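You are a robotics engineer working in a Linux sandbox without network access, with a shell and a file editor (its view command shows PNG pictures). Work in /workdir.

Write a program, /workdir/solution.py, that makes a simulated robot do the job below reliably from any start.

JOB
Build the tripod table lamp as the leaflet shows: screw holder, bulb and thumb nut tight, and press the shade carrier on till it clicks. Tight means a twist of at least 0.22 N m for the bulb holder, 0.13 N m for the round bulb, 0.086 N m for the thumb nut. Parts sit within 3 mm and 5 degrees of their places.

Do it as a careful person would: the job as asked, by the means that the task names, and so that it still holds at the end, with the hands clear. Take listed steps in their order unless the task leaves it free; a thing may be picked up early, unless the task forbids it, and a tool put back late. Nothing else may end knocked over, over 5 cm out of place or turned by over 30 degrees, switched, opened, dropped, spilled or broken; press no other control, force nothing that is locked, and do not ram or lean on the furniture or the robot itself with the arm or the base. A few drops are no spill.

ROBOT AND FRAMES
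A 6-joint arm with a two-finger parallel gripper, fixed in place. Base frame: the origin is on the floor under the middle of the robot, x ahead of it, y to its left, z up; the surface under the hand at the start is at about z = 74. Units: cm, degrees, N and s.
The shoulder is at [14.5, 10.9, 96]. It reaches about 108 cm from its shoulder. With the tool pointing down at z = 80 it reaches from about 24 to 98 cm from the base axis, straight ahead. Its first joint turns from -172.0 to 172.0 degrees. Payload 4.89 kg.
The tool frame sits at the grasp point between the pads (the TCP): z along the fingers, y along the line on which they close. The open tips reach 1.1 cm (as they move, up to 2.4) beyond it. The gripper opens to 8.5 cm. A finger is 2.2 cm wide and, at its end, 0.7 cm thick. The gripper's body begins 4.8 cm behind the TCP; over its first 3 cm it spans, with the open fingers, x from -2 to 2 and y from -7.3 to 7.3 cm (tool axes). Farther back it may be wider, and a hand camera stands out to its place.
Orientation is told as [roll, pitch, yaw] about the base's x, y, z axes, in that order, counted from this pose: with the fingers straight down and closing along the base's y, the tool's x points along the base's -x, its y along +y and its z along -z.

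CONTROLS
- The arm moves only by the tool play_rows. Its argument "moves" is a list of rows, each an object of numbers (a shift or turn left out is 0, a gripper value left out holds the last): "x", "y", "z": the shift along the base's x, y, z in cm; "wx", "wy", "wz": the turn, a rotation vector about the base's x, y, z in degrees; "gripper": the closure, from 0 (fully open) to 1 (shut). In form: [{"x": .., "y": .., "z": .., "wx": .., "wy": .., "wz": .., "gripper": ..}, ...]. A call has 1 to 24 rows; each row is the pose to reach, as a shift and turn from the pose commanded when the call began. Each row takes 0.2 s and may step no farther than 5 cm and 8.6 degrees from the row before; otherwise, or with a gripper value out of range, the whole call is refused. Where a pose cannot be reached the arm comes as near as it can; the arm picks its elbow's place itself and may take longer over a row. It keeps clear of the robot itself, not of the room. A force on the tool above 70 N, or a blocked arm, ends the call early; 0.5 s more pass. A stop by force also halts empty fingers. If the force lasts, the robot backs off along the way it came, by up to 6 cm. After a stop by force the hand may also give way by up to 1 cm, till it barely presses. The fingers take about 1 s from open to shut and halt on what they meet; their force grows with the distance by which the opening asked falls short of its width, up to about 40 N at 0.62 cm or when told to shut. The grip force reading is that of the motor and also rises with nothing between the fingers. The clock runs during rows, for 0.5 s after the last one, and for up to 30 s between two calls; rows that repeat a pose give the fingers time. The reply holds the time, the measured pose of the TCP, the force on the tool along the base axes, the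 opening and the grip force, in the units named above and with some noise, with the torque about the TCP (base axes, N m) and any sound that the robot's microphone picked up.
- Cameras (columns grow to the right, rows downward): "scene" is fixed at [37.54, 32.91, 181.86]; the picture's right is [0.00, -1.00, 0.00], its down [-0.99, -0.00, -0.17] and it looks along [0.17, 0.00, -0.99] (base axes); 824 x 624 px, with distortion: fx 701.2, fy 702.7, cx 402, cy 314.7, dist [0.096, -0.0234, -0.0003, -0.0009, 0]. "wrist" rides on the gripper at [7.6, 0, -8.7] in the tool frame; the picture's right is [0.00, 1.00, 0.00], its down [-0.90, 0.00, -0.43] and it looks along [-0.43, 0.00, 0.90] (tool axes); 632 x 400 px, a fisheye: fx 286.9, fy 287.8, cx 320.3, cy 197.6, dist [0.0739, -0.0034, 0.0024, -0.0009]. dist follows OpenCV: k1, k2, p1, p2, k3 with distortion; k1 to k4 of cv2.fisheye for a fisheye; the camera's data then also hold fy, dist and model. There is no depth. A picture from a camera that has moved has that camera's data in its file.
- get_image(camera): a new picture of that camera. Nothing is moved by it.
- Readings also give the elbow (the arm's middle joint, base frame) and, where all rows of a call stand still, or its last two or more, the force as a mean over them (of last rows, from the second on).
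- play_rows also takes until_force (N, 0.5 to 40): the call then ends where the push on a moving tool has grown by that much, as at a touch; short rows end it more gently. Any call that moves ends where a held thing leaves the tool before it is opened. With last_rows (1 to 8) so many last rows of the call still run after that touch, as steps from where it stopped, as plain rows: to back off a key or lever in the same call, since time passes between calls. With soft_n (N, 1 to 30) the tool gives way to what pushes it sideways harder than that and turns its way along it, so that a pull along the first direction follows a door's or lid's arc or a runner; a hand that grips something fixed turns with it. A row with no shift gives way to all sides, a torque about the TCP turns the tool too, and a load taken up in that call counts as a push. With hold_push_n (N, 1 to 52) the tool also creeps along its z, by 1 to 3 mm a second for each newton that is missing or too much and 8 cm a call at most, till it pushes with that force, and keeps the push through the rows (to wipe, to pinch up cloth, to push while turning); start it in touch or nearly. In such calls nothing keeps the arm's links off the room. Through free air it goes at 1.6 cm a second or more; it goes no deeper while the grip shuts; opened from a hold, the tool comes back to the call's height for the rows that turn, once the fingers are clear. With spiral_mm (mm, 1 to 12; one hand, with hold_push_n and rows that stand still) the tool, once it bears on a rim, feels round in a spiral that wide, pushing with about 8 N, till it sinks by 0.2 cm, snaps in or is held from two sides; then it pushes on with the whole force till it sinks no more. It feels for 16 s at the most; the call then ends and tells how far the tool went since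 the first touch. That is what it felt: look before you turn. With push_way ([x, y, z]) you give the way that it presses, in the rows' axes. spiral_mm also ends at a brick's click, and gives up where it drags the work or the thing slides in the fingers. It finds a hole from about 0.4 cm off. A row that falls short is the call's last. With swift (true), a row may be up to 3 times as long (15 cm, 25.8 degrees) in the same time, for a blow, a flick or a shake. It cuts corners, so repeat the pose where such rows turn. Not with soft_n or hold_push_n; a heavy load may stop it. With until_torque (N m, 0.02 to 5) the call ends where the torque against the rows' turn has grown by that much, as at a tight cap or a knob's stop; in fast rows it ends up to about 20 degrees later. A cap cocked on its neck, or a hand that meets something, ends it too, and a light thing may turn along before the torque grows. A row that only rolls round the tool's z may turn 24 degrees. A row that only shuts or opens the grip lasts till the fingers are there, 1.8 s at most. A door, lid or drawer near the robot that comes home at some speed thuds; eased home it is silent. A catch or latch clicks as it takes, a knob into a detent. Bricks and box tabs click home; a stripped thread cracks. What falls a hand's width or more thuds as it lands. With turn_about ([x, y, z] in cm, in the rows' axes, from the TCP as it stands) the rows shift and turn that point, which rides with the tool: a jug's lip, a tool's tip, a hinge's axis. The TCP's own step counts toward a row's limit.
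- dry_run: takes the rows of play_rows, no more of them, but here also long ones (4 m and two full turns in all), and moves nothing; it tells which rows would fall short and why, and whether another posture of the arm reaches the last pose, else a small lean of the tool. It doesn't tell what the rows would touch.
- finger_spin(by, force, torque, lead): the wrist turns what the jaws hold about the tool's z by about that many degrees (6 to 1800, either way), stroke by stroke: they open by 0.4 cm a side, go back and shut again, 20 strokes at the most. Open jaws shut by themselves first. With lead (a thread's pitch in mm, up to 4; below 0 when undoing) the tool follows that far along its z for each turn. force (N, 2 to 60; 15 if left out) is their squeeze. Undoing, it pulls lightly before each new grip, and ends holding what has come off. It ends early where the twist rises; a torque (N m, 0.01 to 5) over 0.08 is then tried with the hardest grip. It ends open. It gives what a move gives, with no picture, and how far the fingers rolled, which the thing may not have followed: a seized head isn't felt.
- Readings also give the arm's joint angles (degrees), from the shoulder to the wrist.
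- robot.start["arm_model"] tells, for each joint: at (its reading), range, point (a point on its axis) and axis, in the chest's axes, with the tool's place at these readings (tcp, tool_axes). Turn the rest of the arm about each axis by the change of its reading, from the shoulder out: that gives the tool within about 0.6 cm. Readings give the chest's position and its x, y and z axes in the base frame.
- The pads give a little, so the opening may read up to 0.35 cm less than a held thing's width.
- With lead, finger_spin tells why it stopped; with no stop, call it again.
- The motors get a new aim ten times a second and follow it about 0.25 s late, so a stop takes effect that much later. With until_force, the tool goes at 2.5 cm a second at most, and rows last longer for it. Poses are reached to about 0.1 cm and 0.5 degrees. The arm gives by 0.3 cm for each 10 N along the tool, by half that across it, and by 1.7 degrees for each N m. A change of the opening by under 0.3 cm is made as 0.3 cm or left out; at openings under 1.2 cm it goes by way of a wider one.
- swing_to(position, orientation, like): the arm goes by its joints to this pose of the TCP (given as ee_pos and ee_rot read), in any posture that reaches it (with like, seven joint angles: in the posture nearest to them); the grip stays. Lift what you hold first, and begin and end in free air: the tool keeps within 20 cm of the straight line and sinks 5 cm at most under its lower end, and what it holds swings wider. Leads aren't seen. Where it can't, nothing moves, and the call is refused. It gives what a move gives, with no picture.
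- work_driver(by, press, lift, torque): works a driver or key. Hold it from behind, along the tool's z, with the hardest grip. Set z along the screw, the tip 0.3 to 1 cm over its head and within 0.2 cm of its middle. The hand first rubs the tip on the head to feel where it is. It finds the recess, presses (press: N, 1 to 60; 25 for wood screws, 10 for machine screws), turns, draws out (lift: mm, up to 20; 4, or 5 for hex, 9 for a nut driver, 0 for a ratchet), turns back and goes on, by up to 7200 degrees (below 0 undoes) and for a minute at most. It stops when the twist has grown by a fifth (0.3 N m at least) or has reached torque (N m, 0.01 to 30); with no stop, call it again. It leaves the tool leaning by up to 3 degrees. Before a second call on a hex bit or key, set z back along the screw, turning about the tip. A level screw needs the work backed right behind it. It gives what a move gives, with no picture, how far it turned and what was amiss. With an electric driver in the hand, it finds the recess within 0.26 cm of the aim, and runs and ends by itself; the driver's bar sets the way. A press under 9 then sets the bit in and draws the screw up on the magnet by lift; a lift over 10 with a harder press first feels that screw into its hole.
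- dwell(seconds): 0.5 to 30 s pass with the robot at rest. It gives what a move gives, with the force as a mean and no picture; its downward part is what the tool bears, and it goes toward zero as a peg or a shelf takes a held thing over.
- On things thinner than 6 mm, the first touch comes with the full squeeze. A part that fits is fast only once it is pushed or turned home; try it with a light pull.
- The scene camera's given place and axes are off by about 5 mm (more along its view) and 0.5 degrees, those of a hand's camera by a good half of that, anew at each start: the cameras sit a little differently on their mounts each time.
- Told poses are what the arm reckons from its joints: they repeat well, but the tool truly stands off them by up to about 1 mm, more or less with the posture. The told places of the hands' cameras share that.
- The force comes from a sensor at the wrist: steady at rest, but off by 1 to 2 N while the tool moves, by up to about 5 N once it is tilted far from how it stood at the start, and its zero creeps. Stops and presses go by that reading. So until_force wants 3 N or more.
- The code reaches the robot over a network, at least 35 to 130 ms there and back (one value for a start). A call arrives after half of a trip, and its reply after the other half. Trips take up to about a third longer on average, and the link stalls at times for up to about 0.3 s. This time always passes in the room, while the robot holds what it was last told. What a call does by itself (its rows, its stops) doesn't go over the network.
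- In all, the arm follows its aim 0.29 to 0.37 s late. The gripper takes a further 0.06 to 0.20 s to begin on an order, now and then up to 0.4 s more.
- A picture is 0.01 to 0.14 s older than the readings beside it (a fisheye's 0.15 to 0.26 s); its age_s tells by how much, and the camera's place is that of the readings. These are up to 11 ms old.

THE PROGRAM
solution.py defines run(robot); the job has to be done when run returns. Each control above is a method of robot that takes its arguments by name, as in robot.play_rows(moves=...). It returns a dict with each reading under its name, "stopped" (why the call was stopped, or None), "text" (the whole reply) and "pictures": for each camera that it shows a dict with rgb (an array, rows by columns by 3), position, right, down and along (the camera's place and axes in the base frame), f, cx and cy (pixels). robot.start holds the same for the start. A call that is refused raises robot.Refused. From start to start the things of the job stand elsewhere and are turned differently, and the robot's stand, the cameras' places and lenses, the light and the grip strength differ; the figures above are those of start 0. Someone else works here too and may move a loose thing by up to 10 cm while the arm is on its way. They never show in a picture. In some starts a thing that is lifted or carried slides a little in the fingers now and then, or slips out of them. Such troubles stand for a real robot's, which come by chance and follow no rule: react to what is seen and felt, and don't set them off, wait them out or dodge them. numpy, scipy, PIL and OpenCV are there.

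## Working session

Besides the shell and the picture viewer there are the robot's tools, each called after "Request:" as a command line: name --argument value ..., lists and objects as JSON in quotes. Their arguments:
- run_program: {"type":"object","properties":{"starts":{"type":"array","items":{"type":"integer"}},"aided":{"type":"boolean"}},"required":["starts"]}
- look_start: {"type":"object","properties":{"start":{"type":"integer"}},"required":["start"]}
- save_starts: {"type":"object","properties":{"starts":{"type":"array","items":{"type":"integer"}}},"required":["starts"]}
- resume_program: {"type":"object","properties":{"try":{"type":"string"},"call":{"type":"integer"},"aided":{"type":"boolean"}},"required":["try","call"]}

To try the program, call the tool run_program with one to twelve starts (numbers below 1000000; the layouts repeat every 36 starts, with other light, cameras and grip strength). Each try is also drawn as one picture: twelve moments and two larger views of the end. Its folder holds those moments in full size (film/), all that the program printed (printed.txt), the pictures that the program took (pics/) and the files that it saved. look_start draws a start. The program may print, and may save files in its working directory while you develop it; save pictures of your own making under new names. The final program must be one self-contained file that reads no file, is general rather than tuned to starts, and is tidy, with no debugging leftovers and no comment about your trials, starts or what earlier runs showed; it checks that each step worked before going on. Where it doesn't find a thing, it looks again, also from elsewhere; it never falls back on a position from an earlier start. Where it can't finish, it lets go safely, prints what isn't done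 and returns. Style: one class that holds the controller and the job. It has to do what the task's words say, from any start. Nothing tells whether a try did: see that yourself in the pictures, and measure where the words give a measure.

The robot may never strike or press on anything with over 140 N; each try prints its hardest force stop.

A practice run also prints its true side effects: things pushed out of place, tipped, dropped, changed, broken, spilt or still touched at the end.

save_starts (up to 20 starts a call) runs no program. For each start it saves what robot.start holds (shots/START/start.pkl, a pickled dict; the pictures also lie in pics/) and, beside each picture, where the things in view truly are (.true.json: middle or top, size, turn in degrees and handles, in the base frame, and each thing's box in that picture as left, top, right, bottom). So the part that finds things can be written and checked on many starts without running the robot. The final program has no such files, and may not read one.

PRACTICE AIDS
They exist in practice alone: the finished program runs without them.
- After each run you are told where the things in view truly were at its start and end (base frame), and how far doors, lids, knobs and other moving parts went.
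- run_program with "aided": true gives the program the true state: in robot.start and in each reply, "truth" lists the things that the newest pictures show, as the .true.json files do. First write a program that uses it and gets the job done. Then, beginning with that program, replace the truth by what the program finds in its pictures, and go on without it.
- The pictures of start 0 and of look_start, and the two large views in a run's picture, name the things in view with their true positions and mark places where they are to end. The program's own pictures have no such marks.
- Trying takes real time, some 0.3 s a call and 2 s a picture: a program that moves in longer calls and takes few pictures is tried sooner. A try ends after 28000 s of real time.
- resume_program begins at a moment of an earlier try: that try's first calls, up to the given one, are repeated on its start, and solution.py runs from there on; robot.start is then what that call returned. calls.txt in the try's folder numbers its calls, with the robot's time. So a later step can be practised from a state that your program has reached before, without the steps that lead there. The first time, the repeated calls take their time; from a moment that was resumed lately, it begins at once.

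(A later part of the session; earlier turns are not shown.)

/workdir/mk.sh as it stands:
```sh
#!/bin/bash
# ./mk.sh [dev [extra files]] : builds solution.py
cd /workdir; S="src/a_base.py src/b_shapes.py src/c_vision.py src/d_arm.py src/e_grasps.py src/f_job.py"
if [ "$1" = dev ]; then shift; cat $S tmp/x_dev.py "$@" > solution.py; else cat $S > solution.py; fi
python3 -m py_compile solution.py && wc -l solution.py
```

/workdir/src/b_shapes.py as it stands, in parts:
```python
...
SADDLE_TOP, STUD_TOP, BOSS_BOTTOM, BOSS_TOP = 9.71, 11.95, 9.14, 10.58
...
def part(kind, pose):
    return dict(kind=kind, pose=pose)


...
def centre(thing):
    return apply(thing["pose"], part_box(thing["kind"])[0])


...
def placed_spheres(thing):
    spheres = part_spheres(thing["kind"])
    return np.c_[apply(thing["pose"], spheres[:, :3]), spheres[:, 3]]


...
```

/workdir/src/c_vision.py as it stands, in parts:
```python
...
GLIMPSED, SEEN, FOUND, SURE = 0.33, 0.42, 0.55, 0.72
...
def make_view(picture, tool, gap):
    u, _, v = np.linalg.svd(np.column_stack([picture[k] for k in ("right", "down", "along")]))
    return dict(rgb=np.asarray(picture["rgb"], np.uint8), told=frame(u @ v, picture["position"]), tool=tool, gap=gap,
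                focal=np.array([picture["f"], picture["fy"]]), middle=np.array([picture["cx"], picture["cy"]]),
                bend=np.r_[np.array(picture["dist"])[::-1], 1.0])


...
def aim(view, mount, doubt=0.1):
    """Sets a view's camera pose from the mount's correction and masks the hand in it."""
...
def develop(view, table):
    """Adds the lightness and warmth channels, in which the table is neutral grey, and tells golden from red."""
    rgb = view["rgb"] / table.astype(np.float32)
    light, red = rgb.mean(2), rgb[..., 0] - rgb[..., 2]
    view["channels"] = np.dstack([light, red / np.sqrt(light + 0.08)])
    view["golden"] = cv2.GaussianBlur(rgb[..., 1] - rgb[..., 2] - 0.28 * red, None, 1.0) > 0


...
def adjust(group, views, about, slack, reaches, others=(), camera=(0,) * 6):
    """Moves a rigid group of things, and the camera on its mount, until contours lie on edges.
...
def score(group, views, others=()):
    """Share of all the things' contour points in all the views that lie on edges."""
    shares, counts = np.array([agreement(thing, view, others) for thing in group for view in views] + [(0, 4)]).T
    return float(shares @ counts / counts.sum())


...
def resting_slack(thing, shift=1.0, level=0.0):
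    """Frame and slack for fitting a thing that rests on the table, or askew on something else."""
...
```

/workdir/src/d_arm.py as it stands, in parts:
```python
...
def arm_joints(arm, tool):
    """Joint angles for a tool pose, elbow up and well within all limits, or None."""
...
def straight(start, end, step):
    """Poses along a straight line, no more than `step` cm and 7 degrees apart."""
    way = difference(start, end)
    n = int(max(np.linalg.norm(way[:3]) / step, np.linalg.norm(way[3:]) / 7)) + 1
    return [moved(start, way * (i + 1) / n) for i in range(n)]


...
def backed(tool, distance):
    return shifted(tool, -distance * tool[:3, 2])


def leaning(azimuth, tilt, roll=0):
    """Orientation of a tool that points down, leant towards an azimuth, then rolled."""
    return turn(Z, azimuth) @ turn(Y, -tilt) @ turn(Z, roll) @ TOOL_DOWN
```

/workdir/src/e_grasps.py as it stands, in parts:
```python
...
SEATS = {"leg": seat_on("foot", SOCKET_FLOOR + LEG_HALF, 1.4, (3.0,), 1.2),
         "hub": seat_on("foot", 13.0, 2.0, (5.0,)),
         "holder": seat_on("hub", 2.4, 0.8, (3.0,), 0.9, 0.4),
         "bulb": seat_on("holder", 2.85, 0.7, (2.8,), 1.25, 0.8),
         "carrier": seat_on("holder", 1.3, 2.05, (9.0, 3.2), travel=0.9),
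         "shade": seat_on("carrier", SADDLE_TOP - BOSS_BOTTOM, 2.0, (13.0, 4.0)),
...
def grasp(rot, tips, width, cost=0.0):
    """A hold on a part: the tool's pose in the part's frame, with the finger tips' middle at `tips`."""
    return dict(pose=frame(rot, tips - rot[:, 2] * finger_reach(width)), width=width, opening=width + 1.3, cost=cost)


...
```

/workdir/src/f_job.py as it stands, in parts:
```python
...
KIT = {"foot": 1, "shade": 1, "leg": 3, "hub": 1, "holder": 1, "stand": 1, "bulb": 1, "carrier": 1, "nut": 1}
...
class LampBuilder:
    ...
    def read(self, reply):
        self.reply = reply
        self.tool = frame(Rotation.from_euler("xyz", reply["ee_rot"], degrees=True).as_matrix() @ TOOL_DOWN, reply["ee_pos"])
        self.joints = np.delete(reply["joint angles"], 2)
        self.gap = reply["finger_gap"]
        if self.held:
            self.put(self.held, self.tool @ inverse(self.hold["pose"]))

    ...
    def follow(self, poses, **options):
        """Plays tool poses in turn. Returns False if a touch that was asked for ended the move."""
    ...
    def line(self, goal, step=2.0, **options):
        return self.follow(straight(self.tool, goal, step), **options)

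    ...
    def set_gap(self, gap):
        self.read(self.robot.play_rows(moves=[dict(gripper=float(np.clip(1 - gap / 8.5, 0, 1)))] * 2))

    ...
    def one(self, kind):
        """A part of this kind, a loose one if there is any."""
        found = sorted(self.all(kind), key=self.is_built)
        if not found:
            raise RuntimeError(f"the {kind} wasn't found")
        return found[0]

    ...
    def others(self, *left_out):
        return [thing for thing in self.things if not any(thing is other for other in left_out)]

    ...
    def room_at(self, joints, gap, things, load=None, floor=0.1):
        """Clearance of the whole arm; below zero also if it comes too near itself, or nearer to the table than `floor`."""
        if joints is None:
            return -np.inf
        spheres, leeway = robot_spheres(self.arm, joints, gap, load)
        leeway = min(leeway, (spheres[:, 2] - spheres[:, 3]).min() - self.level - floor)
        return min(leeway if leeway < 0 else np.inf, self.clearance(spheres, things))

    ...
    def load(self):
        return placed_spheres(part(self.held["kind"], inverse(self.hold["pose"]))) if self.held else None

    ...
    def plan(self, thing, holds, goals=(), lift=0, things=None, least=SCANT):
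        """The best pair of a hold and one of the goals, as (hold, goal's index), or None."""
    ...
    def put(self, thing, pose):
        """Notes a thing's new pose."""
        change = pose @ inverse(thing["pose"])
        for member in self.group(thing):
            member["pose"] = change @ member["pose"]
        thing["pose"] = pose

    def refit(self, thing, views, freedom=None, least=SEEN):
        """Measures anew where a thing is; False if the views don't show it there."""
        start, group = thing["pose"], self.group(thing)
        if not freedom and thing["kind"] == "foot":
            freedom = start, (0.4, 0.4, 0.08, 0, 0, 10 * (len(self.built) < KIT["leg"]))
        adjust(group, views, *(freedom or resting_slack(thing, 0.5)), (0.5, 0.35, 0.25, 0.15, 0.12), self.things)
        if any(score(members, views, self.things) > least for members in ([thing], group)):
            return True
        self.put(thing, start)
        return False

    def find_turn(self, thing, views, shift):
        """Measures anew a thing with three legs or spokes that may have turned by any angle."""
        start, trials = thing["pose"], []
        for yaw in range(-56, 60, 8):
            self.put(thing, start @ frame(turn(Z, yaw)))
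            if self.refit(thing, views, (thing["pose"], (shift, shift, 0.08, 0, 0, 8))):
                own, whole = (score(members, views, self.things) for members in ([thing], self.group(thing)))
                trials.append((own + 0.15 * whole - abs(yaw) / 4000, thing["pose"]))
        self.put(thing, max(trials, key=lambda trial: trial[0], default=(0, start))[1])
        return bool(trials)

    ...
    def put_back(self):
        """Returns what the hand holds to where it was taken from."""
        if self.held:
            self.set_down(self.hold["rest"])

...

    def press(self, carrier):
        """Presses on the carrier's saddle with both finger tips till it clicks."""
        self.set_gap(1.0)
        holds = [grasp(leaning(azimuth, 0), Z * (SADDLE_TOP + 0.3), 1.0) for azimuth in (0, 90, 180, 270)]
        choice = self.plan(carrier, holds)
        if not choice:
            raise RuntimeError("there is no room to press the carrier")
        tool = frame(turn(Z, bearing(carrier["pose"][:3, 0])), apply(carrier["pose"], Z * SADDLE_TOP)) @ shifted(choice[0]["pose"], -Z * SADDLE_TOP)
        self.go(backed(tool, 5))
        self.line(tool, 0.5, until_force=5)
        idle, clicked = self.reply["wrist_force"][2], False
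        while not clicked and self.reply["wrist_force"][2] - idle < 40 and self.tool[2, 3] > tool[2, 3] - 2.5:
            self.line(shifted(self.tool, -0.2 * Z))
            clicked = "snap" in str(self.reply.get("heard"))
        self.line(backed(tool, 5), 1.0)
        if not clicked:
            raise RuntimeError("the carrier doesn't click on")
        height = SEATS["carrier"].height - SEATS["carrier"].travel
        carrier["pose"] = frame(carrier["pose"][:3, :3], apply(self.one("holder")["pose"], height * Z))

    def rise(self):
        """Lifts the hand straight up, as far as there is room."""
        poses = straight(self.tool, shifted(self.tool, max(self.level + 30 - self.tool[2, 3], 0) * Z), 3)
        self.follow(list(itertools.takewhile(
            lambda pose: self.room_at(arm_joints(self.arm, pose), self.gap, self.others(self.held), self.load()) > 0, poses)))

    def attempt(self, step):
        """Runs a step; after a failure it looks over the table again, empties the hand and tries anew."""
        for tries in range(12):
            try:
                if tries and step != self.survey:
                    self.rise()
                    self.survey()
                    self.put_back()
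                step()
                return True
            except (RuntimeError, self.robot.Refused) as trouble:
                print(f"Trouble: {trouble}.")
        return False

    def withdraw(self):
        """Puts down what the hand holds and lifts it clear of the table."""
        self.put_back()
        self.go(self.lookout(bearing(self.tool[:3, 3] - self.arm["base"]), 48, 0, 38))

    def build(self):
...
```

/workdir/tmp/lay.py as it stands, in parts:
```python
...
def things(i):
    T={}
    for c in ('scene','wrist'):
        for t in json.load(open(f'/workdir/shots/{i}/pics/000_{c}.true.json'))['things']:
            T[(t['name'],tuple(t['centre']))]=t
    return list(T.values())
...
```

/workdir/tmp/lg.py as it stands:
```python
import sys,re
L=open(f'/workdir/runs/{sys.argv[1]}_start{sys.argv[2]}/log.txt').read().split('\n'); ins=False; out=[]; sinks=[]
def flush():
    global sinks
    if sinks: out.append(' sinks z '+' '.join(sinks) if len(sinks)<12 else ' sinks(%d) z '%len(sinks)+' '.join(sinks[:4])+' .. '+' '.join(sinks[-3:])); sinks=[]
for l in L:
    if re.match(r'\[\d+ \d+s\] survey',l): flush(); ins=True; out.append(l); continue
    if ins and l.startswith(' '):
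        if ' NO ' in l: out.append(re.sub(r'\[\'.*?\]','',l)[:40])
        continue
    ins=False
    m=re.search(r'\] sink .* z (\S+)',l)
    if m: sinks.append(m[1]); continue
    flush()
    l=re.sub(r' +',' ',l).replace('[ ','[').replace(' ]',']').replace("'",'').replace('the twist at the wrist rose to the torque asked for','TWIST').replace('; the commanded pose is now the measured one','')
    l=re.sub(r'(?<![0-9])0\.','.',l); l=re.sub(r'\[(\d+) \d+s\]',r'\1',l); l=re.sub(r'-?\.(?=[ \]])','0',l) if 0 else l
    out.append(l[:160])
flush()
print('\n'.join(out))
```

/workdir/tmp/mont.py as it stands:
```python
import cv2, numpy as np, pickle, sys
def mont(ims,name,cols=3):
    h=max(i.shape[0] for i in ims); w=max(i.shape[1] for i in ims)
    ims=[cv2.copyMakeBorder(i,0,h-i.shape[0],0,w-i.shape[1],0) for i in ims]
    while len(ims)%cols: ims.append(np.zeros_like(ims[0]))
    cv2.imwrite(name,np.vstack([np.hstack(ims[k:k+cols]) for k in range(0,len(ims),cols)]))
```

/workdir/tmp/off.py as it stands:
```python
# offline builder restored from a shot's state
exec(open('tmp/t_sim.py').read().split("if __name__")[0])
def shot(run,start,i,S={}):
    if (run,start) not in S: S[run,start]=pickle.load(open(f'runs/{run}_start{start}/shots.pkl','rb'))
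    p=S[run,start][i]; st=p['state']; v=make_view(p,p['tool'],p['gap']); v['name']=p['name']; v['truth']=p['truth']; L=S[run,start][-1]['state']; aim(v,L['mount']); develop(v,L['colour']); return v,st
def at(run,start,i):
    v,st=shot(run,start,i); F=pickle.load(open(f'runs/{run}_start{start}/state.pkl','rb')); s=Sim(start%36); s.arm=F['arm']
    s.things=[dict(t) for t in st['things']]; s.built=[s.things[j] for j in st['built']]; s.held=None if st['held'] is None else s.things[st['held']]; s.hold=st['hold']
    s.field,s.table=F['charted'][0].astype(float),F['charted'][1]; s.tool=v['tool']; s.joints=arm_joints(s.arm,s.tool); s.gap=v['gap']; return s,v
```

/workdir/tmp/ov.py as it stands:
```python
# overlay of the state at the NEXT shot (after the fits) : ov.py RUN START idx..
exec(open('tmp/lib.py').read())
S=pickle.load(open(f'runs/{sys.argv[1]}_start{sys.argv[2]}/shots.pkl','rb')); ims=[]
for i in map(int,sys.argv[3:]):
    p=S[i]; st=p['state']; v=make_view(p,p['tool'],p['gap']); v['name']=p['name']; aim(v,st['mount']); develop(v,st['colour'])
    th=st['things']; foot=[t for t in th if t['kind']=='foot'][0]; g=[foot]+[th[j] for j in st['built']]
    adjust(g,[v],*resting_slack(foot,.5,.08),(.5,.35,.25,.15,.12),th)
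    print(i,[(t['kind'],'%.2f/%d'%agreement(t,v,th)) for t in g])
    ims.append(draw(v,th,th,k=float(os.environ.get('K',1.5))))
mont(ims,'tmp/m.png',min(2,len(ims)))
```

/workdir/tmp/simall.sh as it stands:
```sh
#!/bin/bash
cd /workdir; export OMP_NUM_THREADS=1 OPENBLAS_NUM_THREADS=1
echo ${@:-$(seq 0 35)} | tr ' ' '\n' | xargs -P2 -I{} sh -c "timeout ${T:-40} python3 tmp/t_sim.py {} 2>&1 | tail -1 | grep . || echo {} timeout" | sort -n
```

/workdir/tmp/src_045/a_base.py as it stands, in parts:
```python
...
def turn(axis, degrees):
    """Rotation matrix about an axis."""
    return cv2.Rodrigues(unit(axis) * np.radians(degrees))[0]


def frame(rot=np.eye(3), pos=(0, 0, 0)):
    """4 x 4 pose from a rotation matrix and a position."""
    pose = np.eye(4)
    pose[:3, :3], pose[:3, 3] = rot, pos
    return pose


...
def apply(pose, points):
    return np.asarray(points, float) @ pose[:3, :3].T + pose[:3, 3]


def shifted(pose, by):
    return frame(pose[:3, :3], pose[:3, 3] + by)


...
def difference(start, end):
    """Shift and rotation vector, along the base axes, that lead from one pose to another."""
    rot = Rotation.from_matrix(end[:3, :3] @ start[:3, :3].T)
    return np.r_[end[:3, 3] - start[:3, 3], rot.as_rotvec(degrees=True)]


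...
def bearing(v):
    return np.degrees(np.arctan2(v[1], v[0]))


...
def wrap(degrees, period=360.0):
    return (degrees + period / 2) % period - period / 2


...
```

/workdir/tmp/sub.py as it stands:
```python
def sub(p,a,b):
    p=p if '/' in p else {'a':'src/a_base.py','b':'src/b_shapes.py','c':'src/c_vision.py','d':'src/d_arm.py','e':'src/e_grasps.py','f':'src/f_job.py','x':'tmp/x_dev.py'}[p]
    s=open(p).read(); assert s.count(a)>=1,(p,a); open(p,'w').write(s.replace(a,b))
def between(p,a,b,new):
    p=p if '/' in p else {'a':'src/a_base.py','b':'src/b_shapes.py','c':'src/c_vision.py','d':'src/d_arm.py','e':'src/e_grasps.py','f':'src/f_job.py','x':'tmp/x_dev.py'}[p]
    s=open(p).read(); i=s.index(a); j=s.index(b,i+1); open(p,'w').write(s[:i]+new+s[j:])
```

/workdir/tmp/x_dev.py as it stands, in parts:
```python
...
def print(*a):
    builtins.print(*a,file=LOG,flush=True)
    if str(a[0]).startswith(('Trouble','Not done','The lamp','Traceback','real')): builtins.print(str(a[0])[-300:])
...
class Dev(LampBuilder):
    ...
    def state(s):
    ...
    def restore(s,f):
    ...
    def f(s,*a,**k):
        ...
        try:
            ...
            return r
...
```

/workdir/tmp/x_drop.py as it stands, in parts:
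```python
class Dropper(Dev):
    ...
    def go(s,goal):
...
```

```bash
cd /workdir; python3 - <<'EOF'
import pickle
S=pickle.load(open('runs/059_start83/shots.pkl','rb')); last=None; seen={}
for i,p in enumerate(S):
    for u in p['truth']:
        if 'letter' in u['name'] or 'bulb' in u['name'] and 'holder' not in u['name']:
            k=(u['name'],tuple(round(c) for c in u['centre']),u['tilt']//10)
            if k not in seen: seen[k]=1; print(i,p['call'],u['name'],u['centre'],u['tilt'],u.get('size'))
EOF
python3 tmp/ov.py 059 83 139 158; ls tmp/*.py | tr '\n' ' '
```

```text
0 3 round bulb [73.7, 48.0, 75.5] 73 [3.8, 3.8, 6.7]
1 6 block letter [60.5, 35.7, 77.4] 0 [4.4, 1.8, 6.9]
1 6 bulb stand [56.9, 43.5, 75.0] 0 [4.8, 4.8, 2.0]
1 6 block letter [66.1, 30.1, 77.4] 0 [4.4, 1.8, 6.9]
1 6 block letter [66.8, 42.1, 77.4] 0 [4.4, 1.8, 6.9]
2 9 block letter [71.8, 24.4, 77.4] 0 [4.4, 1.8, 6.9]
4 15 letter rail [88.0, 6.0, 75.1] 0 [33.6, 3.4, 2.2]
5 18 block letter [78.1, 30.8, 77.4] 0 [4.4, 1.8, 6.9]
6 22 block letter [72.5, 36.4, 77.4] 0 [4.4, 1.8, 6.9]
20 71 block letter [78.8, 42.8, 77.4] 0 [4.4, 1.8, 6.9]
113 555 block letter [84.5, 37.1, 77.4] 0 [4.4, 1.8, 6.9]
122 595 round bulb [68.7, 38.7, 75.5] 74 [3.8, 3.8, 6.7]
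123 598 block letter [63.5, 39.9, 74.8] 92 [4.4, 1.8, 6.9]
159 732 round bulb [61.8, 53.9, 79.2] 75 [3.8, 3.8, 6.7]
159 732 block letter [73.0, 34.8, 77.4] 0 [4.4, 1.8, 6.9]
160 740 round bulb [61.7, 54.1, 75.5] 73 [3.8, 3.8, 6.7]
162 755 round bulb [57.4, 44.7, 81.2] 3 [3.8, 3.8, 6.7]
163 764 round bulb [57.3, 44.9, 79.9] 2 [3.8, 3.8, 6.7]
164 772 round bulb [56.7, 43.6, 77.8] 0 [3.8, 3.8, 6.7]
178 951 round bulb [34.9, 70.5, 97.9] 0 [3.8, 3.8, 6.7]
179 960 round bulb [34.9, 70.5, 96.4] 0 [3.8, 3.8, 6.7]
180 1007 round bulb [36.0, 69.9, 94.4] 0 [3.8, 3.8, 6.7]
139 [('foot', '0.00/0'), ('leg', '0.00/0'), ('leg', '0.00/0'), ('leg', '0.00/0')]
158 [('foot', '0.00/0'), ('leg', '0.00/0'), ('leg', '0.00/0'), ('leg', '0.00/0')]
tmp/a.py tmp/cal1.py tmp/cal2.py tmp/cal3.py tmp/dbg1.py tmp/lay.py tmp/lg.py tmp/lib.py tmp/mkh.py tmp/mkraw.py tmp/mkstates.py tmp/mont.py tmp/off.py tmp/ov.py tmp/rechart.py tmp/res.py tmp/show.py tmp/sk.py tmp/sub.py tmp/sum.py tmp/t1.py tmp/t2.py tmp/t72.py tmp/t_arm.py tmp/t_c2.py tmp/t_cal.py tmp/t_chaos.py tmp/t_crop.py tmp/t_d.py tmp/t_det.py tmp/t_dims.py tmp/t_div.py tmp/t_drop.py tmp/t_low.py tmp/t_map.py tmp/t_p.py tmp/t_replay.py tmp/t_self.py tmp/t_sh.py tmp/t_sim.py tmp/tr.py tmp/vis0.py tmp/x1.py tmp/x1_bulb.py tmp/x1_carrier.py tmp/x1_hub.py tmp/x1_nut.py tmp/x1_shade.py tmp/x1_survey.py tmp/x2.py tmp/x3.py tmp/x4.py tmp/x5.py tmp/x6.py tmp/x7.py tmp/x_ctl.py tmp/x_dev.py tmp/x_drop.py 
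```

View /workdir/tmp/m.png

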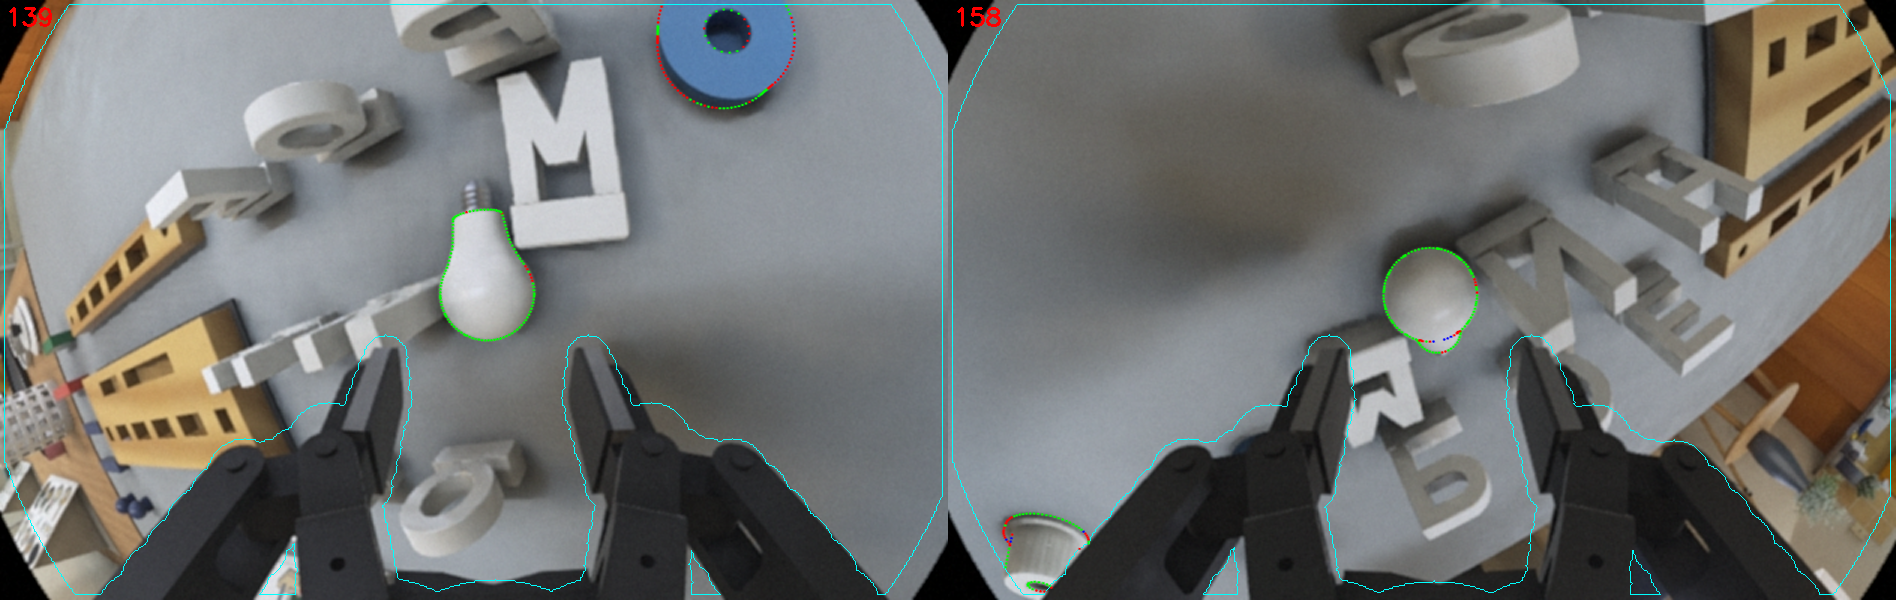

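```bash
cd /workdir; python3 - <<'EOF'
exec(open('tmp/sub.py').read())
between('f','''    def refit(self''','''    def find_turn(self''','''    def refit(self, thing, views, freedom=None, least=SEEN):
        """Measures anew where a thing is; the farther from its old place, the more clearly it has to show there.
        False if the views show it in neither."""
        start, group = thing["pose"], self.group(thing)
        if not freedom and thing["kind"] == "foot":
            freedom = start, (0.4, 0.4, 0.08, 0, 0, 10 * (len(self.built) < KIT["leg"]))
        before = score(group, views, self.things)
        adjust(group, views, *(freedom or resting_slack(thing, 0.5)), (0.5, 0.35, 0.25, 0.15, 0.12), self.things)
        after = score(group, views, self.things)
        if before > least and after + 0.1 - 0.2 * np.linalg.norm(difference(start, thing["pose"])[:3]) < before:
            self.put(thing, start)
        elif max(after, score([thing], views, self.things)) <= least:
            self.put(thing, start)
            return before > least
        return True

''')
between('f','''    def press(self''','''    def attempt(self''','''    def press(self, carrier):
        """Shuts the fingers round the carrier's stud, which sets it upright, and presses on its saddle till it clicks.
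        Each new try is made across the last one."""
        across = carrier["across"] = 90 - carrier.get("across", 90)
        holds = [dict(grasp(leaning(azimuth, 0), Z * (SADDLE_TOP + 0.5), 1.0), opening=3.2) for azimuth in (across, across + 180)]
        upright = part("carrier", frame(turn(Z, bearing(carrier["pose"][:3, 0])), carrier["pose"][:3, 3]))
        choice = self.plan(upright, holds, things=self.others(carrier))
        if not choice:
            raise RuntimeError("there is no room to press the carrier")
        tool = upright["pose"] @ choice[0]["pose"]
        self.set_gap(3.2)
        self.go(backed(tool, 5))
        self.line(tool, 0.5, until_force=5)
        self.set_gap(1.0)
        idle, clicked = self.reply["wrist_force"][2], False
        while not clicked and self.reply["wrist_force"][2] - idle < 40 and self.tool[2, 3] > tool[2, 3] - 2.5:
            self.line(shifted(self.tool, -0.2 * Z))
            clicked = "snap" in str(self.reply.get("heard"))
        for _ in range(3):
            self.line(shifted(self.tool, 0.8 * Z))
        self.line(backed(tool, 5), 1.0)
        if not clicked:
            raise RuntimeError("the carrier doesn't click on")
        height = SEATS["carrier"].height - SEATS["carrier"].travel
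        carrier["pose"] = frame(upright["pose"][:3, :3], apply(self.one("holder")["pose"], height * Z))

    def rise(self):
        """Lifts the hand, and what it holds, straight up above the lamp's height, as far as there is room."""
        def room(pose):
            return self.room_at(arm_joints(self.arm, pose), self.gap, self.others(self.held))

        lowest = placed_spheres(self.held)[:, 2].min() if self.held else self.tool[2, 3]
        least = min(0, room(self.tool) - 0.2)
        poses = straight(self.tool, shifted(self.tool, max(self.level + 29.5 - lowest, 0) * Z), 1.5)
        self.follow(list(itertools.takewhile(lambda pose: room(pose) > least, poses)))

''')
sub('f','''        """Puts down what the hand holds and lifts it clear of the table."""
        self.put_back()
''','''        """Puts down what the hand holds and lifts it clear of the table."""
        self.rise()
        self.put_back()
''')
EOF
cat > tmp/t_ref.py <<'EOF'
# how often does the plausibility rule keep the old lamp pose, and was that right?
exec(open('tmp/off.py').read())
import glob
for d in sys.argv[1:]:
    run,st=d.split('/')[-1].split('_start'); st=int(st); S=pickle.load(open(d+'/shots.pkl','rb')); out=[]
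    for i,p in enumerate(S):
        T=p['state']
        if T['held'] is None or not T['calibrated']: continue
        h=T['things'][T['held']]; f=[t for t in T['things'] if t['kind']=='foot'][0]
        if h is f or np.linalg.norm((centre(h)-centre(f))[:2])>8: continue
        v=make_view(p,p['tool'],p['gap']); aim(v,T['mount']); develop(v,T['colour']); th=T['things']; g=[f]+[th[j] for j in T['built']]; p0=f['pose']
        tr=[u for u in p['truth'] if u['name'] in('lamp foot','round bulb','shade carrier','lamp hub') and np.linalg.norm(np.array(u['centre'][:2])-p0[:2,3])<2 and u['name'].split()[-1]!=h['kind']]
        b=score(g,[v],th); adjust(g,[v],p0,(0.4,0.4,0.08,0,0,10*(len(g)<4)),(0.5,0.35,0.25,0.15,0.12),th); a=score(g,[v],th); m=np.linalg.norm(f['pose'][:3,3]-p0[:3,3])
        keep=b>.33 and a+.1-.2*m<b
        if (keep or m>.3) and tr: c=np.array(tr[0]['centre'][:2]); out.append('%s%s %d %.2f>%.2f m%.2f e%.2f>%.2f'%('KEEP '*keep,h['kind'],i,b,a,m,np.linalg.norm(p0[:2,3]-c),np.linalg.norm(f['pose'][:2,3]-c)))
    print(run,st,' | '.join(out),flush=True)
EOF
python3 tmp/t_ref.py runs/059_* runs/057_* runs/056_* runs/053_* runs/047_*
```

```text
059 81 
059 82 
059 83 
059 84 
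059 85 Traceback (most recent call last):
  File "/workdir/tmp/t_ref.py", line 15, in <module>
    if (keep or m>.3) and tr: c=np.array(tr[0]['centre'][:2]); out.append('%s%s %d %.2f>%.2f m%.2f e%.2f>%.2f'%('KEEP '*keep,h['kind'],i,b,a,m,np.linalg.norm(p0[:2,3]-c),np.linalg.norm(f['pose'][:2,3]-c)))
                                                                                                                ~~~~~~~^~~~~
TypeError: can't multiply sequence by non-int of type 'numpy.bool'
```

```bash
cd /workdir; sed -i "s/keep=b>.33 and a+.1-.2\*m<b/keep=bool(b>.33 and a+.1-.2*m<b)/" tmp/t_ref.py; python3 tmp/t_ref.py runs/059_start8[5-8] runs/057_* runs/056_* runs/053_* runs/047_* runs/045_* | grep -v "^[0-9]* [0-9]* $"
```

```text
059 86 carrier 102 0.68>0.66 m0.35 e0.13>0.47
059 87 KEEP carrier 97 0.58>0.32 m0.32 e0.09>0.32
059 88 KEEP carrier 157 0.53>0.58 m1.02 e0.17>1.17
057 74 carrier 64 0.60>0.65 m0.34 e0.17>0.45
056 59 carrier 55 0.46>0.57 m0.40 e0.21>0.14 | shade 59 0.19>0.52 m0.35 e0.16>0.35
056 70 leg 72 0.20>0.72 m0.45 e0.31>0.09 | carrier 90 0.58>0.70 m0.33 e0.01>0.30
053 16 KEEP nut 108 0.65>0.55 m0.17 e0.26>0.14
053 31 carrier 74 0.39>0.75 m0.31 e0.23>0.06 | shade 78 0.26>0.46 m0.34 e0.12>0.18
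053 32 carrier 53 0.56>0.64 m0.32 e0.11>0.31
047 14 KEEP carrier 74 0.52>0.50 m0.47 e0.08>0.55 | carrier 75 0.36>0.73 m0.35 e0.55>0.22
047 21 KEEP carrier 112 0.61>0.62 m0.65 e0.12>0.63 | carrier 113 0.63>0.79 m0.51 e0.63>0.17
045 33 carrier 70 0.56>0.70 m0.30 e0.15>0.24
045 4 carrier 50 0.41>0.61 m0.42 e0.22>0.17 | shade 54 0.19>0.45 m0.35 e0.17>0.22
```

```bash
cd /workdir; cat >> tmp/x_dev.py <<'EOF'
def restore_shot(d,run,ck,i):
    d.restore(f'/workdir/runs/{run}/ck_{ck}.pkl'); S=pickle.load(open(f'/workdir/runs/{run}/shots.pkl','rb'))[i]['state']
    d.things=S['things']; d.built=[d.things[j] for j in S['built']]; d.held=None if S['held'] is None else d.things[S['held']]; d.hold=S['hold']
def troubled(d):
    f=d.fit; n=[0]
    def g(k):
        n[0]+=1
        if n[0]==1: raise RuntimeError('resumed')
        return f(k)
    d.fit=g
EOF
cat > tmp/x4.py <<'EOF'
def MAIN(d):
    restore_shot(d,'059_start87',614,97); troubled(d); d.build()
EOF
./mk.sh dev tmp/x4.py; T=120 tmp/simall.sh 0 7 15 | cut -c1-150; python3 - <<'EOF'
import pickle
S=pickle.load(open('runs/059_start88/shots.pkl','rb')); print([(i,S[i]['call']) for i in range(158,164)])
EOF
```

```text
2256 solution.py
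0 OK 11s 1181 rows foot 2/-60; relay nut 5 t0; foot 9/0
7 OK 11s 1286 rows foot 0/-120; relay carrier 8 t101; foot 28/0^
15 OK 9s 1219 rows foot 0/-20; foot 0/-20; relay holder 9 t0; foot 7/0
[(158, 965), (159, 1044), (160, 1066), (161, 1069), (162, 1072), (163, 1075)]
```

Request:
resume_program --try "059_start87" --call 693 --aided true

```text
start 87: the program ran to its end; ended at 2183 s after 317 calls; force stops 0; side effects: none; picture: runs/060_start87/film.png
truly, at the start (base frame, cm): lamp foot middle [48.3, 20.9, 82.1], turned -110.0 degrees; lamp leg middle [68.2, 13.0, 74.7], turned -96.0 degrees; lamp leg middle [70.4, 4.7, 74.7], turned -93.0 degrees; lamp leg middle [70.8, -2.7, 74.7], turned -91.0 degrees; lamp hub middle [71.5, 27.4, 75.0], turned -128.0 degrees; drum shade middle [70.2, 54.6, 79.3], turned -106.0 degrees; bulb holder middle [73.0, -12.5, 75.8], turned -73.0 degrees; round bulb middle [43.4, -5.6, 75.5], turned -138.0 degrees; shade carrier middle [55.7, 38.0, 80.0], turned -114.0 degrees; thumb nut middle [51.5, 52.3, 75.2], turned -54.0 degrees; bulb stand middle [56.0, -4.5, 75.0], turned -90.0 degrees; block letter middle [62.0, -12.5, 77.4], turned -90.0 degrees; block letter middle [53.0, -12.5, 77.4], turned -90.0 degrees; block letter middle [62.0, -20.5, 77.4], turned -90.0 degrees; block letter middle [71.0, -20.5, 77.4], turned -90.0 degrees; lamp leaflet middle [90.3, 19.1, 87.3], turned -86.0 degrees
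truly, at the end (base frame, cm): lamp foot middle [54.1, 16.2, 82.1], turned -150.0 degrees; lamp leg middle [57.5, 16.1, 81.6], turned 180.0 degrees; lamp leg middle [52.5, 19.1, 81.6], turned 120.0 degrees; lamp leg middle [52.4, 13.3, 81.6], turned 61.0 degrees; lamp hub middle [54.2, 16.2, 88.0], turned -155.0 degrees; drum shade middle [54.0, 16.2, 95.2], turned 92.0 degrees; bulb holder middle [54.1, 16.2, 90.8], turned -102.0 degrees; round bulb middle [54.1, 16.2, 94.4], turned 25.0 degrees; shade carrier middle [54.1, 16.2, 95.4], turned 152.0 degrees; thumb nut middle [54.1, 16.2, 101.7], turned 107.0 degrees; bulb stand middle [56.0, -4.4, 75.0], turned -90.0 degrees; block letter middle [53.0, -12.5, 77.4], turned -90.0 degrees
Trouble: resumed.
The lamp is built.
real 341 s cpu 37 s mem 238 MB
```

```bash
cd /workdir; cat > tmp/x4.py <<'EOF'
def MAIN(d):
    restore_shot(d,'059_start88',814,173); d.build()
EOF
./mk.sh dev tmp/x4.py
```

```text
2256 solution.py
```

Request:
resume_program --try "059_start88" --call 1109 --aided true

```text
start 88: the program ran to its end; ended at 3100 s after 429 calls; force stops 0; side effects: none; picture: runs/061_start88/film.png
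truly, at the start (base frame, cm): lamp foot middle [24.1, 73.8, 82.1], turned -44.0 degrees; lamp leg middle [30.3, 60.3, 74.7], turned -30.0 degrees; lamp leg middle [45.4, 60.5, 74.7], turned -43.0 degrees; lamp leg middle [54.1, 54.7, 74.7], turned -41.0 degrees; lamp hub middle [13.0, 62.0, 75.0], turned -88.0 degrees; drum shade middle [14.8, 99.6, 79.3], turned -118.0 degrees; bulb holder middle [31.4, 43.5, 75.8], turned 116.0 degrees; round bulb middle [35.6, 52.6, 75.5], turned 80.0 degrees; shade carrier middle [0.4, 83.5, 75.8], turned -149.0 degrees; thumb nut middle [2.1, 65.2, 75.2], turned -14.0 degrees
truly, at the end (base frame, cm): lamp foot middle [26.1, 70.1, 82.1], turned 156.0 degrees; lamp leg middle [22.7, 69.8, 81.6], turned -172.0 degrees; lamp leg middle [28.1, 67.3, 81.6], turned -54.0 degrees; lamp hub middle [26.2, 70.0, 88.0], turned 175.0 degrees; drum shade middle [26.0, 70.0, 95.2], turned -80.0 degrees; bulb holder middle [26.1, 70.1, 90.8], turned 77.0 degrees; round bulb middle [26.1, 70.1, 94.4], turned 47.0 degrees; shade carrier middle [26.1, 70.1, 95.4], turned 101.0 degrees; thumb nut middle [26.1, 70.1, 101.7], turned 47.0 degrees; bulb stand middle [42.4, 43.4, 75.0], turned -45.0 degrees; block letter middle [46.3, 35.7, 77.4], turned -45.0 degrees
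Trouble: the carrier isn't where it was.
Trouble: no free way for the arm.
The lamp is built.
real 498 s cpu 55 s mem 314 MB
```

```bash
cd /workdir; python3 tmp/lg.py 061 88 | cut -c1-200 | grep -v twist | head -90
```

```text
0 fit carrier
 0 press carrier
 3 stop, left [.03 . -.66 -.04 -.09 -.27] F [-.5, -.7, -.5] T [-.07, .06, .03] z 103.88
 [11] play_rows {heard: snap} gap .93
15 fit shade
 15 insert shade
 15 pick shade [15. 100. 74.] cost .60 q [78. 73. 23. 120. 92. 4.]
 20 refit shade [0] OK .78 moved [.01 -.02 . . . -1.09] err [-.01 -.08 -.01] tilt .0/0 yaw -.1
 26 held gap 2.37 F [-.1, .5, -1.6]
 30 refit foot [1] NO .14 moved [. . . . . .] err [-.22 -1.12 .26] tilt .0/0 yaw 1.9
 30 refit carrier [1] NO .09 moved [. . . . . .] err [-.42 -1.22 .14] tilt .0/3
Trouble: the carrier isnt where it was.
[31 2305s] survey
70 set_down
Trouble: no free way for the arm.
[71 2387s] survey
113 set_down
 116 hold shade 27 .54 -> .83 (807) in tool [-.33 -.03 .1 .63 -1.9 .59] err [-.01 -.09 .05] tilt 1.8/2 yaw .2
 sinks z 74.06
 124 refit shade [28] OK .78 moved [-.03 -.01 . . . -.32] err [.06 -.08 -.01] tilt .0/0 yaw -.4
124 fit shade
 124 relay shade
 124 pick shade [15. 100. 74.] cost .85 q [81. 71. 32. 133. 106. 25.]
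 127 refit shade [29] OK .82 moved [.01 -.02 . . . -.02] err [.07 -.1 -.01] tilt .0/0 yaw -.4
 133 held gap 2.33 F [.5, -.4, -2.1]
 133 set_down
 136 hold shade 30 .75 -> .79 (809) in tool [-.01 .02 -.06 -.01 .03 .21] err [.01 -.02 .] tilt .3/0 yaw -.6
 sinks z 74.08
 144 refit shade [31] OK .84 moved [-. -.01 . . . .48] err [-. -.01 -.01] tilt .0/0 yaw .1
 144 insert shade
 144 pick shade [-6. 76. 74.] cost .00 q [89. 45. 69. 114. 90. -23.]
 147 refit shade [32] OK .75 moved [-.01 -.01 . . . -.12] err [-.01 -.02 -.01] tilt .0/0 yaw -.1
 154 held gap 2.41 F [-.6, .5, -1.7]
 158 refit foot [33] OK .39 moved [-.05 -.16 . . . .] err [-.1 -.25 .12] tilt .0/0 yaw 1.9
 158 refit carrier [33] OK .47 moved [.05 .03 . -1.44 2.15 2.92] err [-.03 -.16 -.] tilt 2.6/3
 158 hold shade 33 .65 -> .93 (712) in tool [.13 -.02 -.08 -.01 .34 .] err [-.04 -.11 .05] tilt .4/0 yaw -.2
 165 refit foot [34] OK .52 moved [.05 .07 -.05 . . .] err [-.05 -.18 .07] tilt .0/0 yaw 1.9
 165 refit carrier [34] OK .59 moved [.01 .02 -. .11 .25 .35] err [.05 -.08 -.05] tilt 2.7/3
 165 hold shade 34 .88 -> .93 (716) in tool [-.02 .02 -. -.03 .1 .02] err [.02 -.02 .08] tilt 2.9/3 yaw .2
 sinks z 90.16
 179 refit shade [35] OK .89 moved [-.07 -. .09 .02 .01 -.11] err [-.02 -.09 .01] tilt 2.7/3 yaw .1
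179 fit nut
 179 insert nut
 179 pick nut [2. 65. 74.] cost .00 q [82. 38. 97. 136. 90. 2.]
 182 refit nut [36] OK .86 moved [.07 .11 . . . .] err [-.06 -.1 .] tilt .0/0
 189 held gap 2.66 F [-.5, .3, -.8]
 193 refit foot [37] OK .68 moved [-. -. .08 . . .] err [-.06 -.18 .15] tilt .0/0 yaw 1.9
 193 refit shade [37] OK .89 moved [-.06 .01 . .13 . .] err [-.02 -.1 .01] tilt 2.7/3 yaw .2
 193 hold nut 37 .65 -> .71 (42) in tool [-.03 .05 -.01 . -. -.] err [-.02 -.01 -.01] tilt 3.0/3
 sinks z 101.49
 201 refit foot [38] OK .74 moved [.01 . .03 . . .] err [-.05 -.18 .18] tilt .0/0 yaw 1.9
 201 refit shade [38] OK .90 moved [-.01 -. . -.02 .01 -.04] err [-.02 -.09 .04] tilt 2.7/3 yaw .2
 201 tip rise .03 38 .63 -> .64 (43) moved [-.02 -.02 .03] err [-.08 -.14 .06] tilt 2.5/3
 sinks z 101.33
 210 centre [-.23 -.02 .01 1.19 -2.18 .03]
 210 screw nut
 [211] finger_spin {fingers rolled: 1060.0, strokes: 7} gap 4.11
 [212] finger_spin {fingers rolled: 900.0, strokes: 6} gap 4.07
 [213] finger_spin {stopped: TWIST, fingers rolled: 181.0, strokes: 4} gap 4.03
 213 tighten nut
 373 line_up nut
 375 find_turn shade True .61 [.14 -.01 -.21 1.62 .88 39.3] err [.23 . .03] tilt 2.7/0 yaw -.5
 378 find_turn shade True .62 [-.06 -.04 .05 .34 .19 8.32] err [.17 .06 .08] tilt 2.7/0 yaw -.4
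 381 find_turn shade True .62 [.01 .01 .06 -1.21 -.66 -29.43] err [.18 .07 .14] tilt 2.7/0 yaw -42.3
 393 find_turn shade True .67 [-.01 -.05 -.02 -2.17 -1.18 -52.52] err [.17 .02 .12] tilt 2.7/0 yaw -.9
 396 find_turn shade True .67 [-.04 .02 .04 .96 .52 23.28] err [.13 .04 .06] tilt 2.7/1 yaw 2.4
 410 find_turn shade True .60 [-.02 .01 -.04 1.04 .57 25.19] err [.21 .06 .13] tilt 2.7/0 yaw -4.3
 413 find_turn shade True .60 [-.06 . -.02 .38 .21 9.27] err [.15 .06 .11] tilt 2.7/0 yaw -3.6
 416 find_turn shade True .65 [-.02 -.01 .01 .65 .35 15.68] err [.14 .04 .12] tilt 2.7/0 yaw -.2
 419 find_turn shade True .63 [.02 .01 -.01 .34 .19 8.29] err [.15 .05 .11] tilt 2.7/0 yaw -1.1
 422 find_turn shade True .61 [-.02 .02 .04 -. -. -.08] err [.14 .07 .15] tilt 2.7/0 yaw -.5
 425 find_turn shade True .60 [.02 .01 -.01 -.1 -.06 -2.49] err [.26 .07 .14] tilt 2.7/0 yaw -3.6
427 withdraw
The lamp is built.
real 498 s cpu 55 s mem 314 MB
```

```bash
cd /workdir; cat > tmp/yaws.py <<'EOF'
exec(open('tmp/lib.py').read())
for d in sys.argv[1:]:
    try: S=pickle.load(open(d+'/shots.pkl','rb')); F=pickle.load(open(d+'/state.pkl','rb'))
    except Exception: continue
    if len(F['built'])<9: continue
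    g={t['kind']:bearing(t['pose'][:3,0]) for t in F['things']}; T={}
    for p in S:
        for u in p['truth']: T[u['name']]=u['yaw']
    print(d[5:],'believed %.1f'%wrap(g['shade']-g['foot']-60,120),'true(held) %d'%wrap(T['drum shade']-T['lamp foot'],120),'foot err %.1f'%wrap(g['foot']-T['lamp foot']+90,120),'shade err %.1f'%wrap(g['shade']-T['drum shade']+150,120),'carrier %d'%wrap(T['shade carrier']-T['lamp foot'],60))
EOF
python3 tmp/yaws.py runs/056* runs/057* runs/058* runs/059* runs/060* runs/061*
```

```text
056_start35 believed 0.7 true(held) 2 foot err 1.0 shade err -0.3 carrier 2
056_start36 believed 1.0 true(held) 1 foot err -0.3 shade err -0.3 carrier 2
056_start43 believed 0.1 true(held) 4 foot err 3.6 shade err -0.3 carrier 5
056_start46 believed 0.4 true(held) 0 foot err -0.2 shade err 0.2 carrier 0
056_start47 believed 0.8 true(held) 2 foot err 1.0 shade err -0.2 carrier 5
056_start51 believed 0.4 true(held) 0 foot err 0.1 shade err 0.5 carrier 0
056_start59 believed 0.6 true(held) 2 foot err 1.9 shade err 0.6 carrier 3
056_start70 believed 0.9 true(held) 1 foot err 1.5 shade err 1.4 carrier 2
057_start73 believed 0.2 true(held) 2 foot err 0.8 shade err -1.0 carrier 2
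057_start74 believed 0.7 true(held) 2 foot err 1.1 shade err -0.2 carrier 2
057_start75 believed 0.5 true(held) 0 foot err -0.3 shade err 0.2 carrier 0
057_start76 believed 1.1 true(held) 3 foot err 1.7 shade err -0.2 carrier 4
057_start77 believed 0.7 true(held) -1 foot err -1.3 shade err 0.3 carrier -1
057_start78 believed 0.4 true(held) -2 foot err -2.5 shade err -0.1 carrier -2
057_start80 believed 0.4 true(held) 2 foot err 1.5 shade err -0.1 carrier 2
058_start72 believed 0.5 true(held) -1 foot err -0.3 shade err 1.2 carrier 0
059_start81 believed 0.3 true(held) 2 foot err 1.8 shade err 0.1 carrier -4
059_start82 believed 0.5 true(held) 2 foot err 1.2 shade err -0.4 carrier 2
059_start83 believed 0.5 true(held) -2 foot err -2.3 shade err 0.2 carrier -2
059_start84 believed 1.0 true(held) 3 foot err 1.9 shade err -0.1 carrier 3
059_start85 believed 0.1 true(held) 3 foot err 2.8 shade err -0.2 carrier 3
059_start86 believed 0.7 true(held) 2 foot err 1.0 shade err -0.3 carrier 1
060_start87 believed 1.0 true(held) 2 foot err 0.7 shade err -0.3 carrier 2
061_start88 believed -2.5 true(held) 4 foot err 2.9 shade err -3.6 carrier 5
```

```bash
cd /workdir; for d in runs/056* runs/057* runs/059*; do echo -n "${d:5} "; grep -E "\] (fit |fit_leg|choose_site|carry_foot)|(refit|find_turn) foot" $d/log.txt | awk '/\] fit [a-z]/{printf "%s|%s ",y,$NF} /choose_site/{printf "%s|site ",y} /carry_foot/{c=1} /yaw/{y=$NF; if(c&&/find_turn/){printf "(c%s) ",y;c=0}} END{print y}'; done | cut -c1-200
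```

```text
056_start35 (c-0.3) -0.3|site (c-0.0) -0.0|hub -0.0|holder -0.0|bulb -0.0|carrier -0.0|shade -0.0|nut -0.0
056_start36 (c-0.1) (c-0.5) -0.2|site (c-0.3) -0.3|hub -0.3|holder -0.3|bulb -0.3|carrier -0.3|shade -0.3|nut -0.3
056_start43 (c0.4) (c0.2) 0.1|site (c2.6) 2.6|hub 2.6|holder 2.6|bulb 2.6|carrier 2.6|shade 2.6|nut 2.6
056_start46 (c-0.0) (c0.0) 0.2|site (c-1.2) -1.2|hub -1.2|holder -1.2|bulb -1.2|carrier -1.2|carrier -1.2|shade -1.2|nut -1.2
056_start47 (c-0.2) -0.4|site (c0.0) 0.0|hub 0.0|holder 0.0|bulb 0.0|carrier 1.0|shade 1.0|nut 1.0
056_start51 (c0.2) (c0.0) -0.0|site (c0.1) 0.1|hub 0.1|holder 0.1|bulb 0.1|carrier 0.1|shade 0.1|nut 0.1
056_start59 (c-0.3) -0.3|site (c0.9) 0.9|hub 0.9|holder 0.9|bulb 0.9|carrier 0.9|shade 0.9|nut 0.9
056_start70 (c-0.3) (c0.2) 0.4|site (c0.5) 0.5|hub 0.5|holder 0.5|bulb 0.5|carrier 0.5|shade 0.5|nut 0.5
057_start72 (c-0.2) 0.2
057_start73 (c-0.2) 0.0|site (c-0.2) -0.2|hub -0.2|holder -0.2|bulb -0.2|carrier -0.2|shade -0.2|nut -0.2
057_start74 (c0.2) 0.1|site 0.1|hub 0.1|holder 0.1|bulb 0.1|carrier 0.1|shade 0.1|nut 0.1
057_start75 (c0.0) 0.0|site (c-0.3) -0.3|hub -0.3|holder -0.3|bulb -0.3|carrier -0.3|shade -0.3|shade -0.3|nut -0.3
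057_start76 (c-0.4) -0.3|site -0.3|hub -0.3|holder -0.3|bulb 0.7|carrier 0.7|shade 0.7|nut 0.7
057_start77 (c0.3) 0.6|site (c-2.3) -2.3|hub -2.3|holder -2.3|bulb -1.3|carrier -1.3|carrier -1.3|shade -1.3|nut -1.3
057_start78 (c-0.4) -0.4|site (c-4.5) -4.5|hub -4.5|holder -4.5|bulb -4.5|carrier -3.5|carrier -3.5|shade -3.5|nut -3.5
057_start80 (c-0.5) (c0.4) 0.5|site 0.5|hub 0.5|holder 0.5|bulb 0.5|carrier 0.5|shade 0.5|nut 0.5
059_start81 (c-0.3) (c0.4) 0.5|site 0.2|site (c0.8) 0.8|hub 0.8|holder 0.8|bulb 1.8|carrier 1.8|shade 1.8|shade 1.8|nut 1.8|nut 1.8
059_start82 (c0.2) (c0.2) 0.5|site 0.3|site (c0.3) 0.3|hub 0.2|hub 0.2|holder 0.2|bulb 0.2|carrier 0.2|shade 0.2|nut 0.2|nut 0.2
059_start83 (c0.0) 0.4|site -2.4|site 0.8|site (c-3.3) -3.3|hub -3.3|holder -3.3|bulb -3.3|carrier -3.3|shade -3.3|shade -3.3|shade -3.3|nut -3.3|nut -3.3
059_start84 (c-0.0) (c-0.4) -0.4|site (c0.9) 0.9|hub 0.9|holder 0.9|holder 0.9|bulb 0.9|bulb 0.9|carrier 0.9|shade 0.9|nut 0.9|nut 0.9|nut 0.9
059_start85 -0.0|site (c-1.0) -1.0|hub 0.8|hub 0.8|holder 0.8|bulb 0.8|carrier 1.8|carrier 1.8|shade 1.8|shade 1.8|nut 1.8
059_start86 (c-0.1) (c0.2) (c-0.4) -0.4|site -0.5|site (c0.0) 0.0|hub 0.0|holder 0.0|holder 0.0|bulb 0.0|carrier 1.0|shade 1.0|nut 1.0|nut 1.0
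059_start87 (c-0.2) (c-0.4) -0.6|site 0.2|site (c-0.3) -0.3|hub -0.3|holder -0.3|bulb -0.3|carrier -0.3|carrier -0.3
059_start88 (c-0.7) (c-0.5) -0.5|site (c-1.1) -1.1|hub 0.9|hub 0.9|holder 0.9|holder 0.9|bulb 0.9|bulb 0.9|carrier 1.9|carrier 1.9|carrier 1.9|carrier 1.9|carrier 1.9|carrier 1.9|carrier 1.9|carrier 1
```

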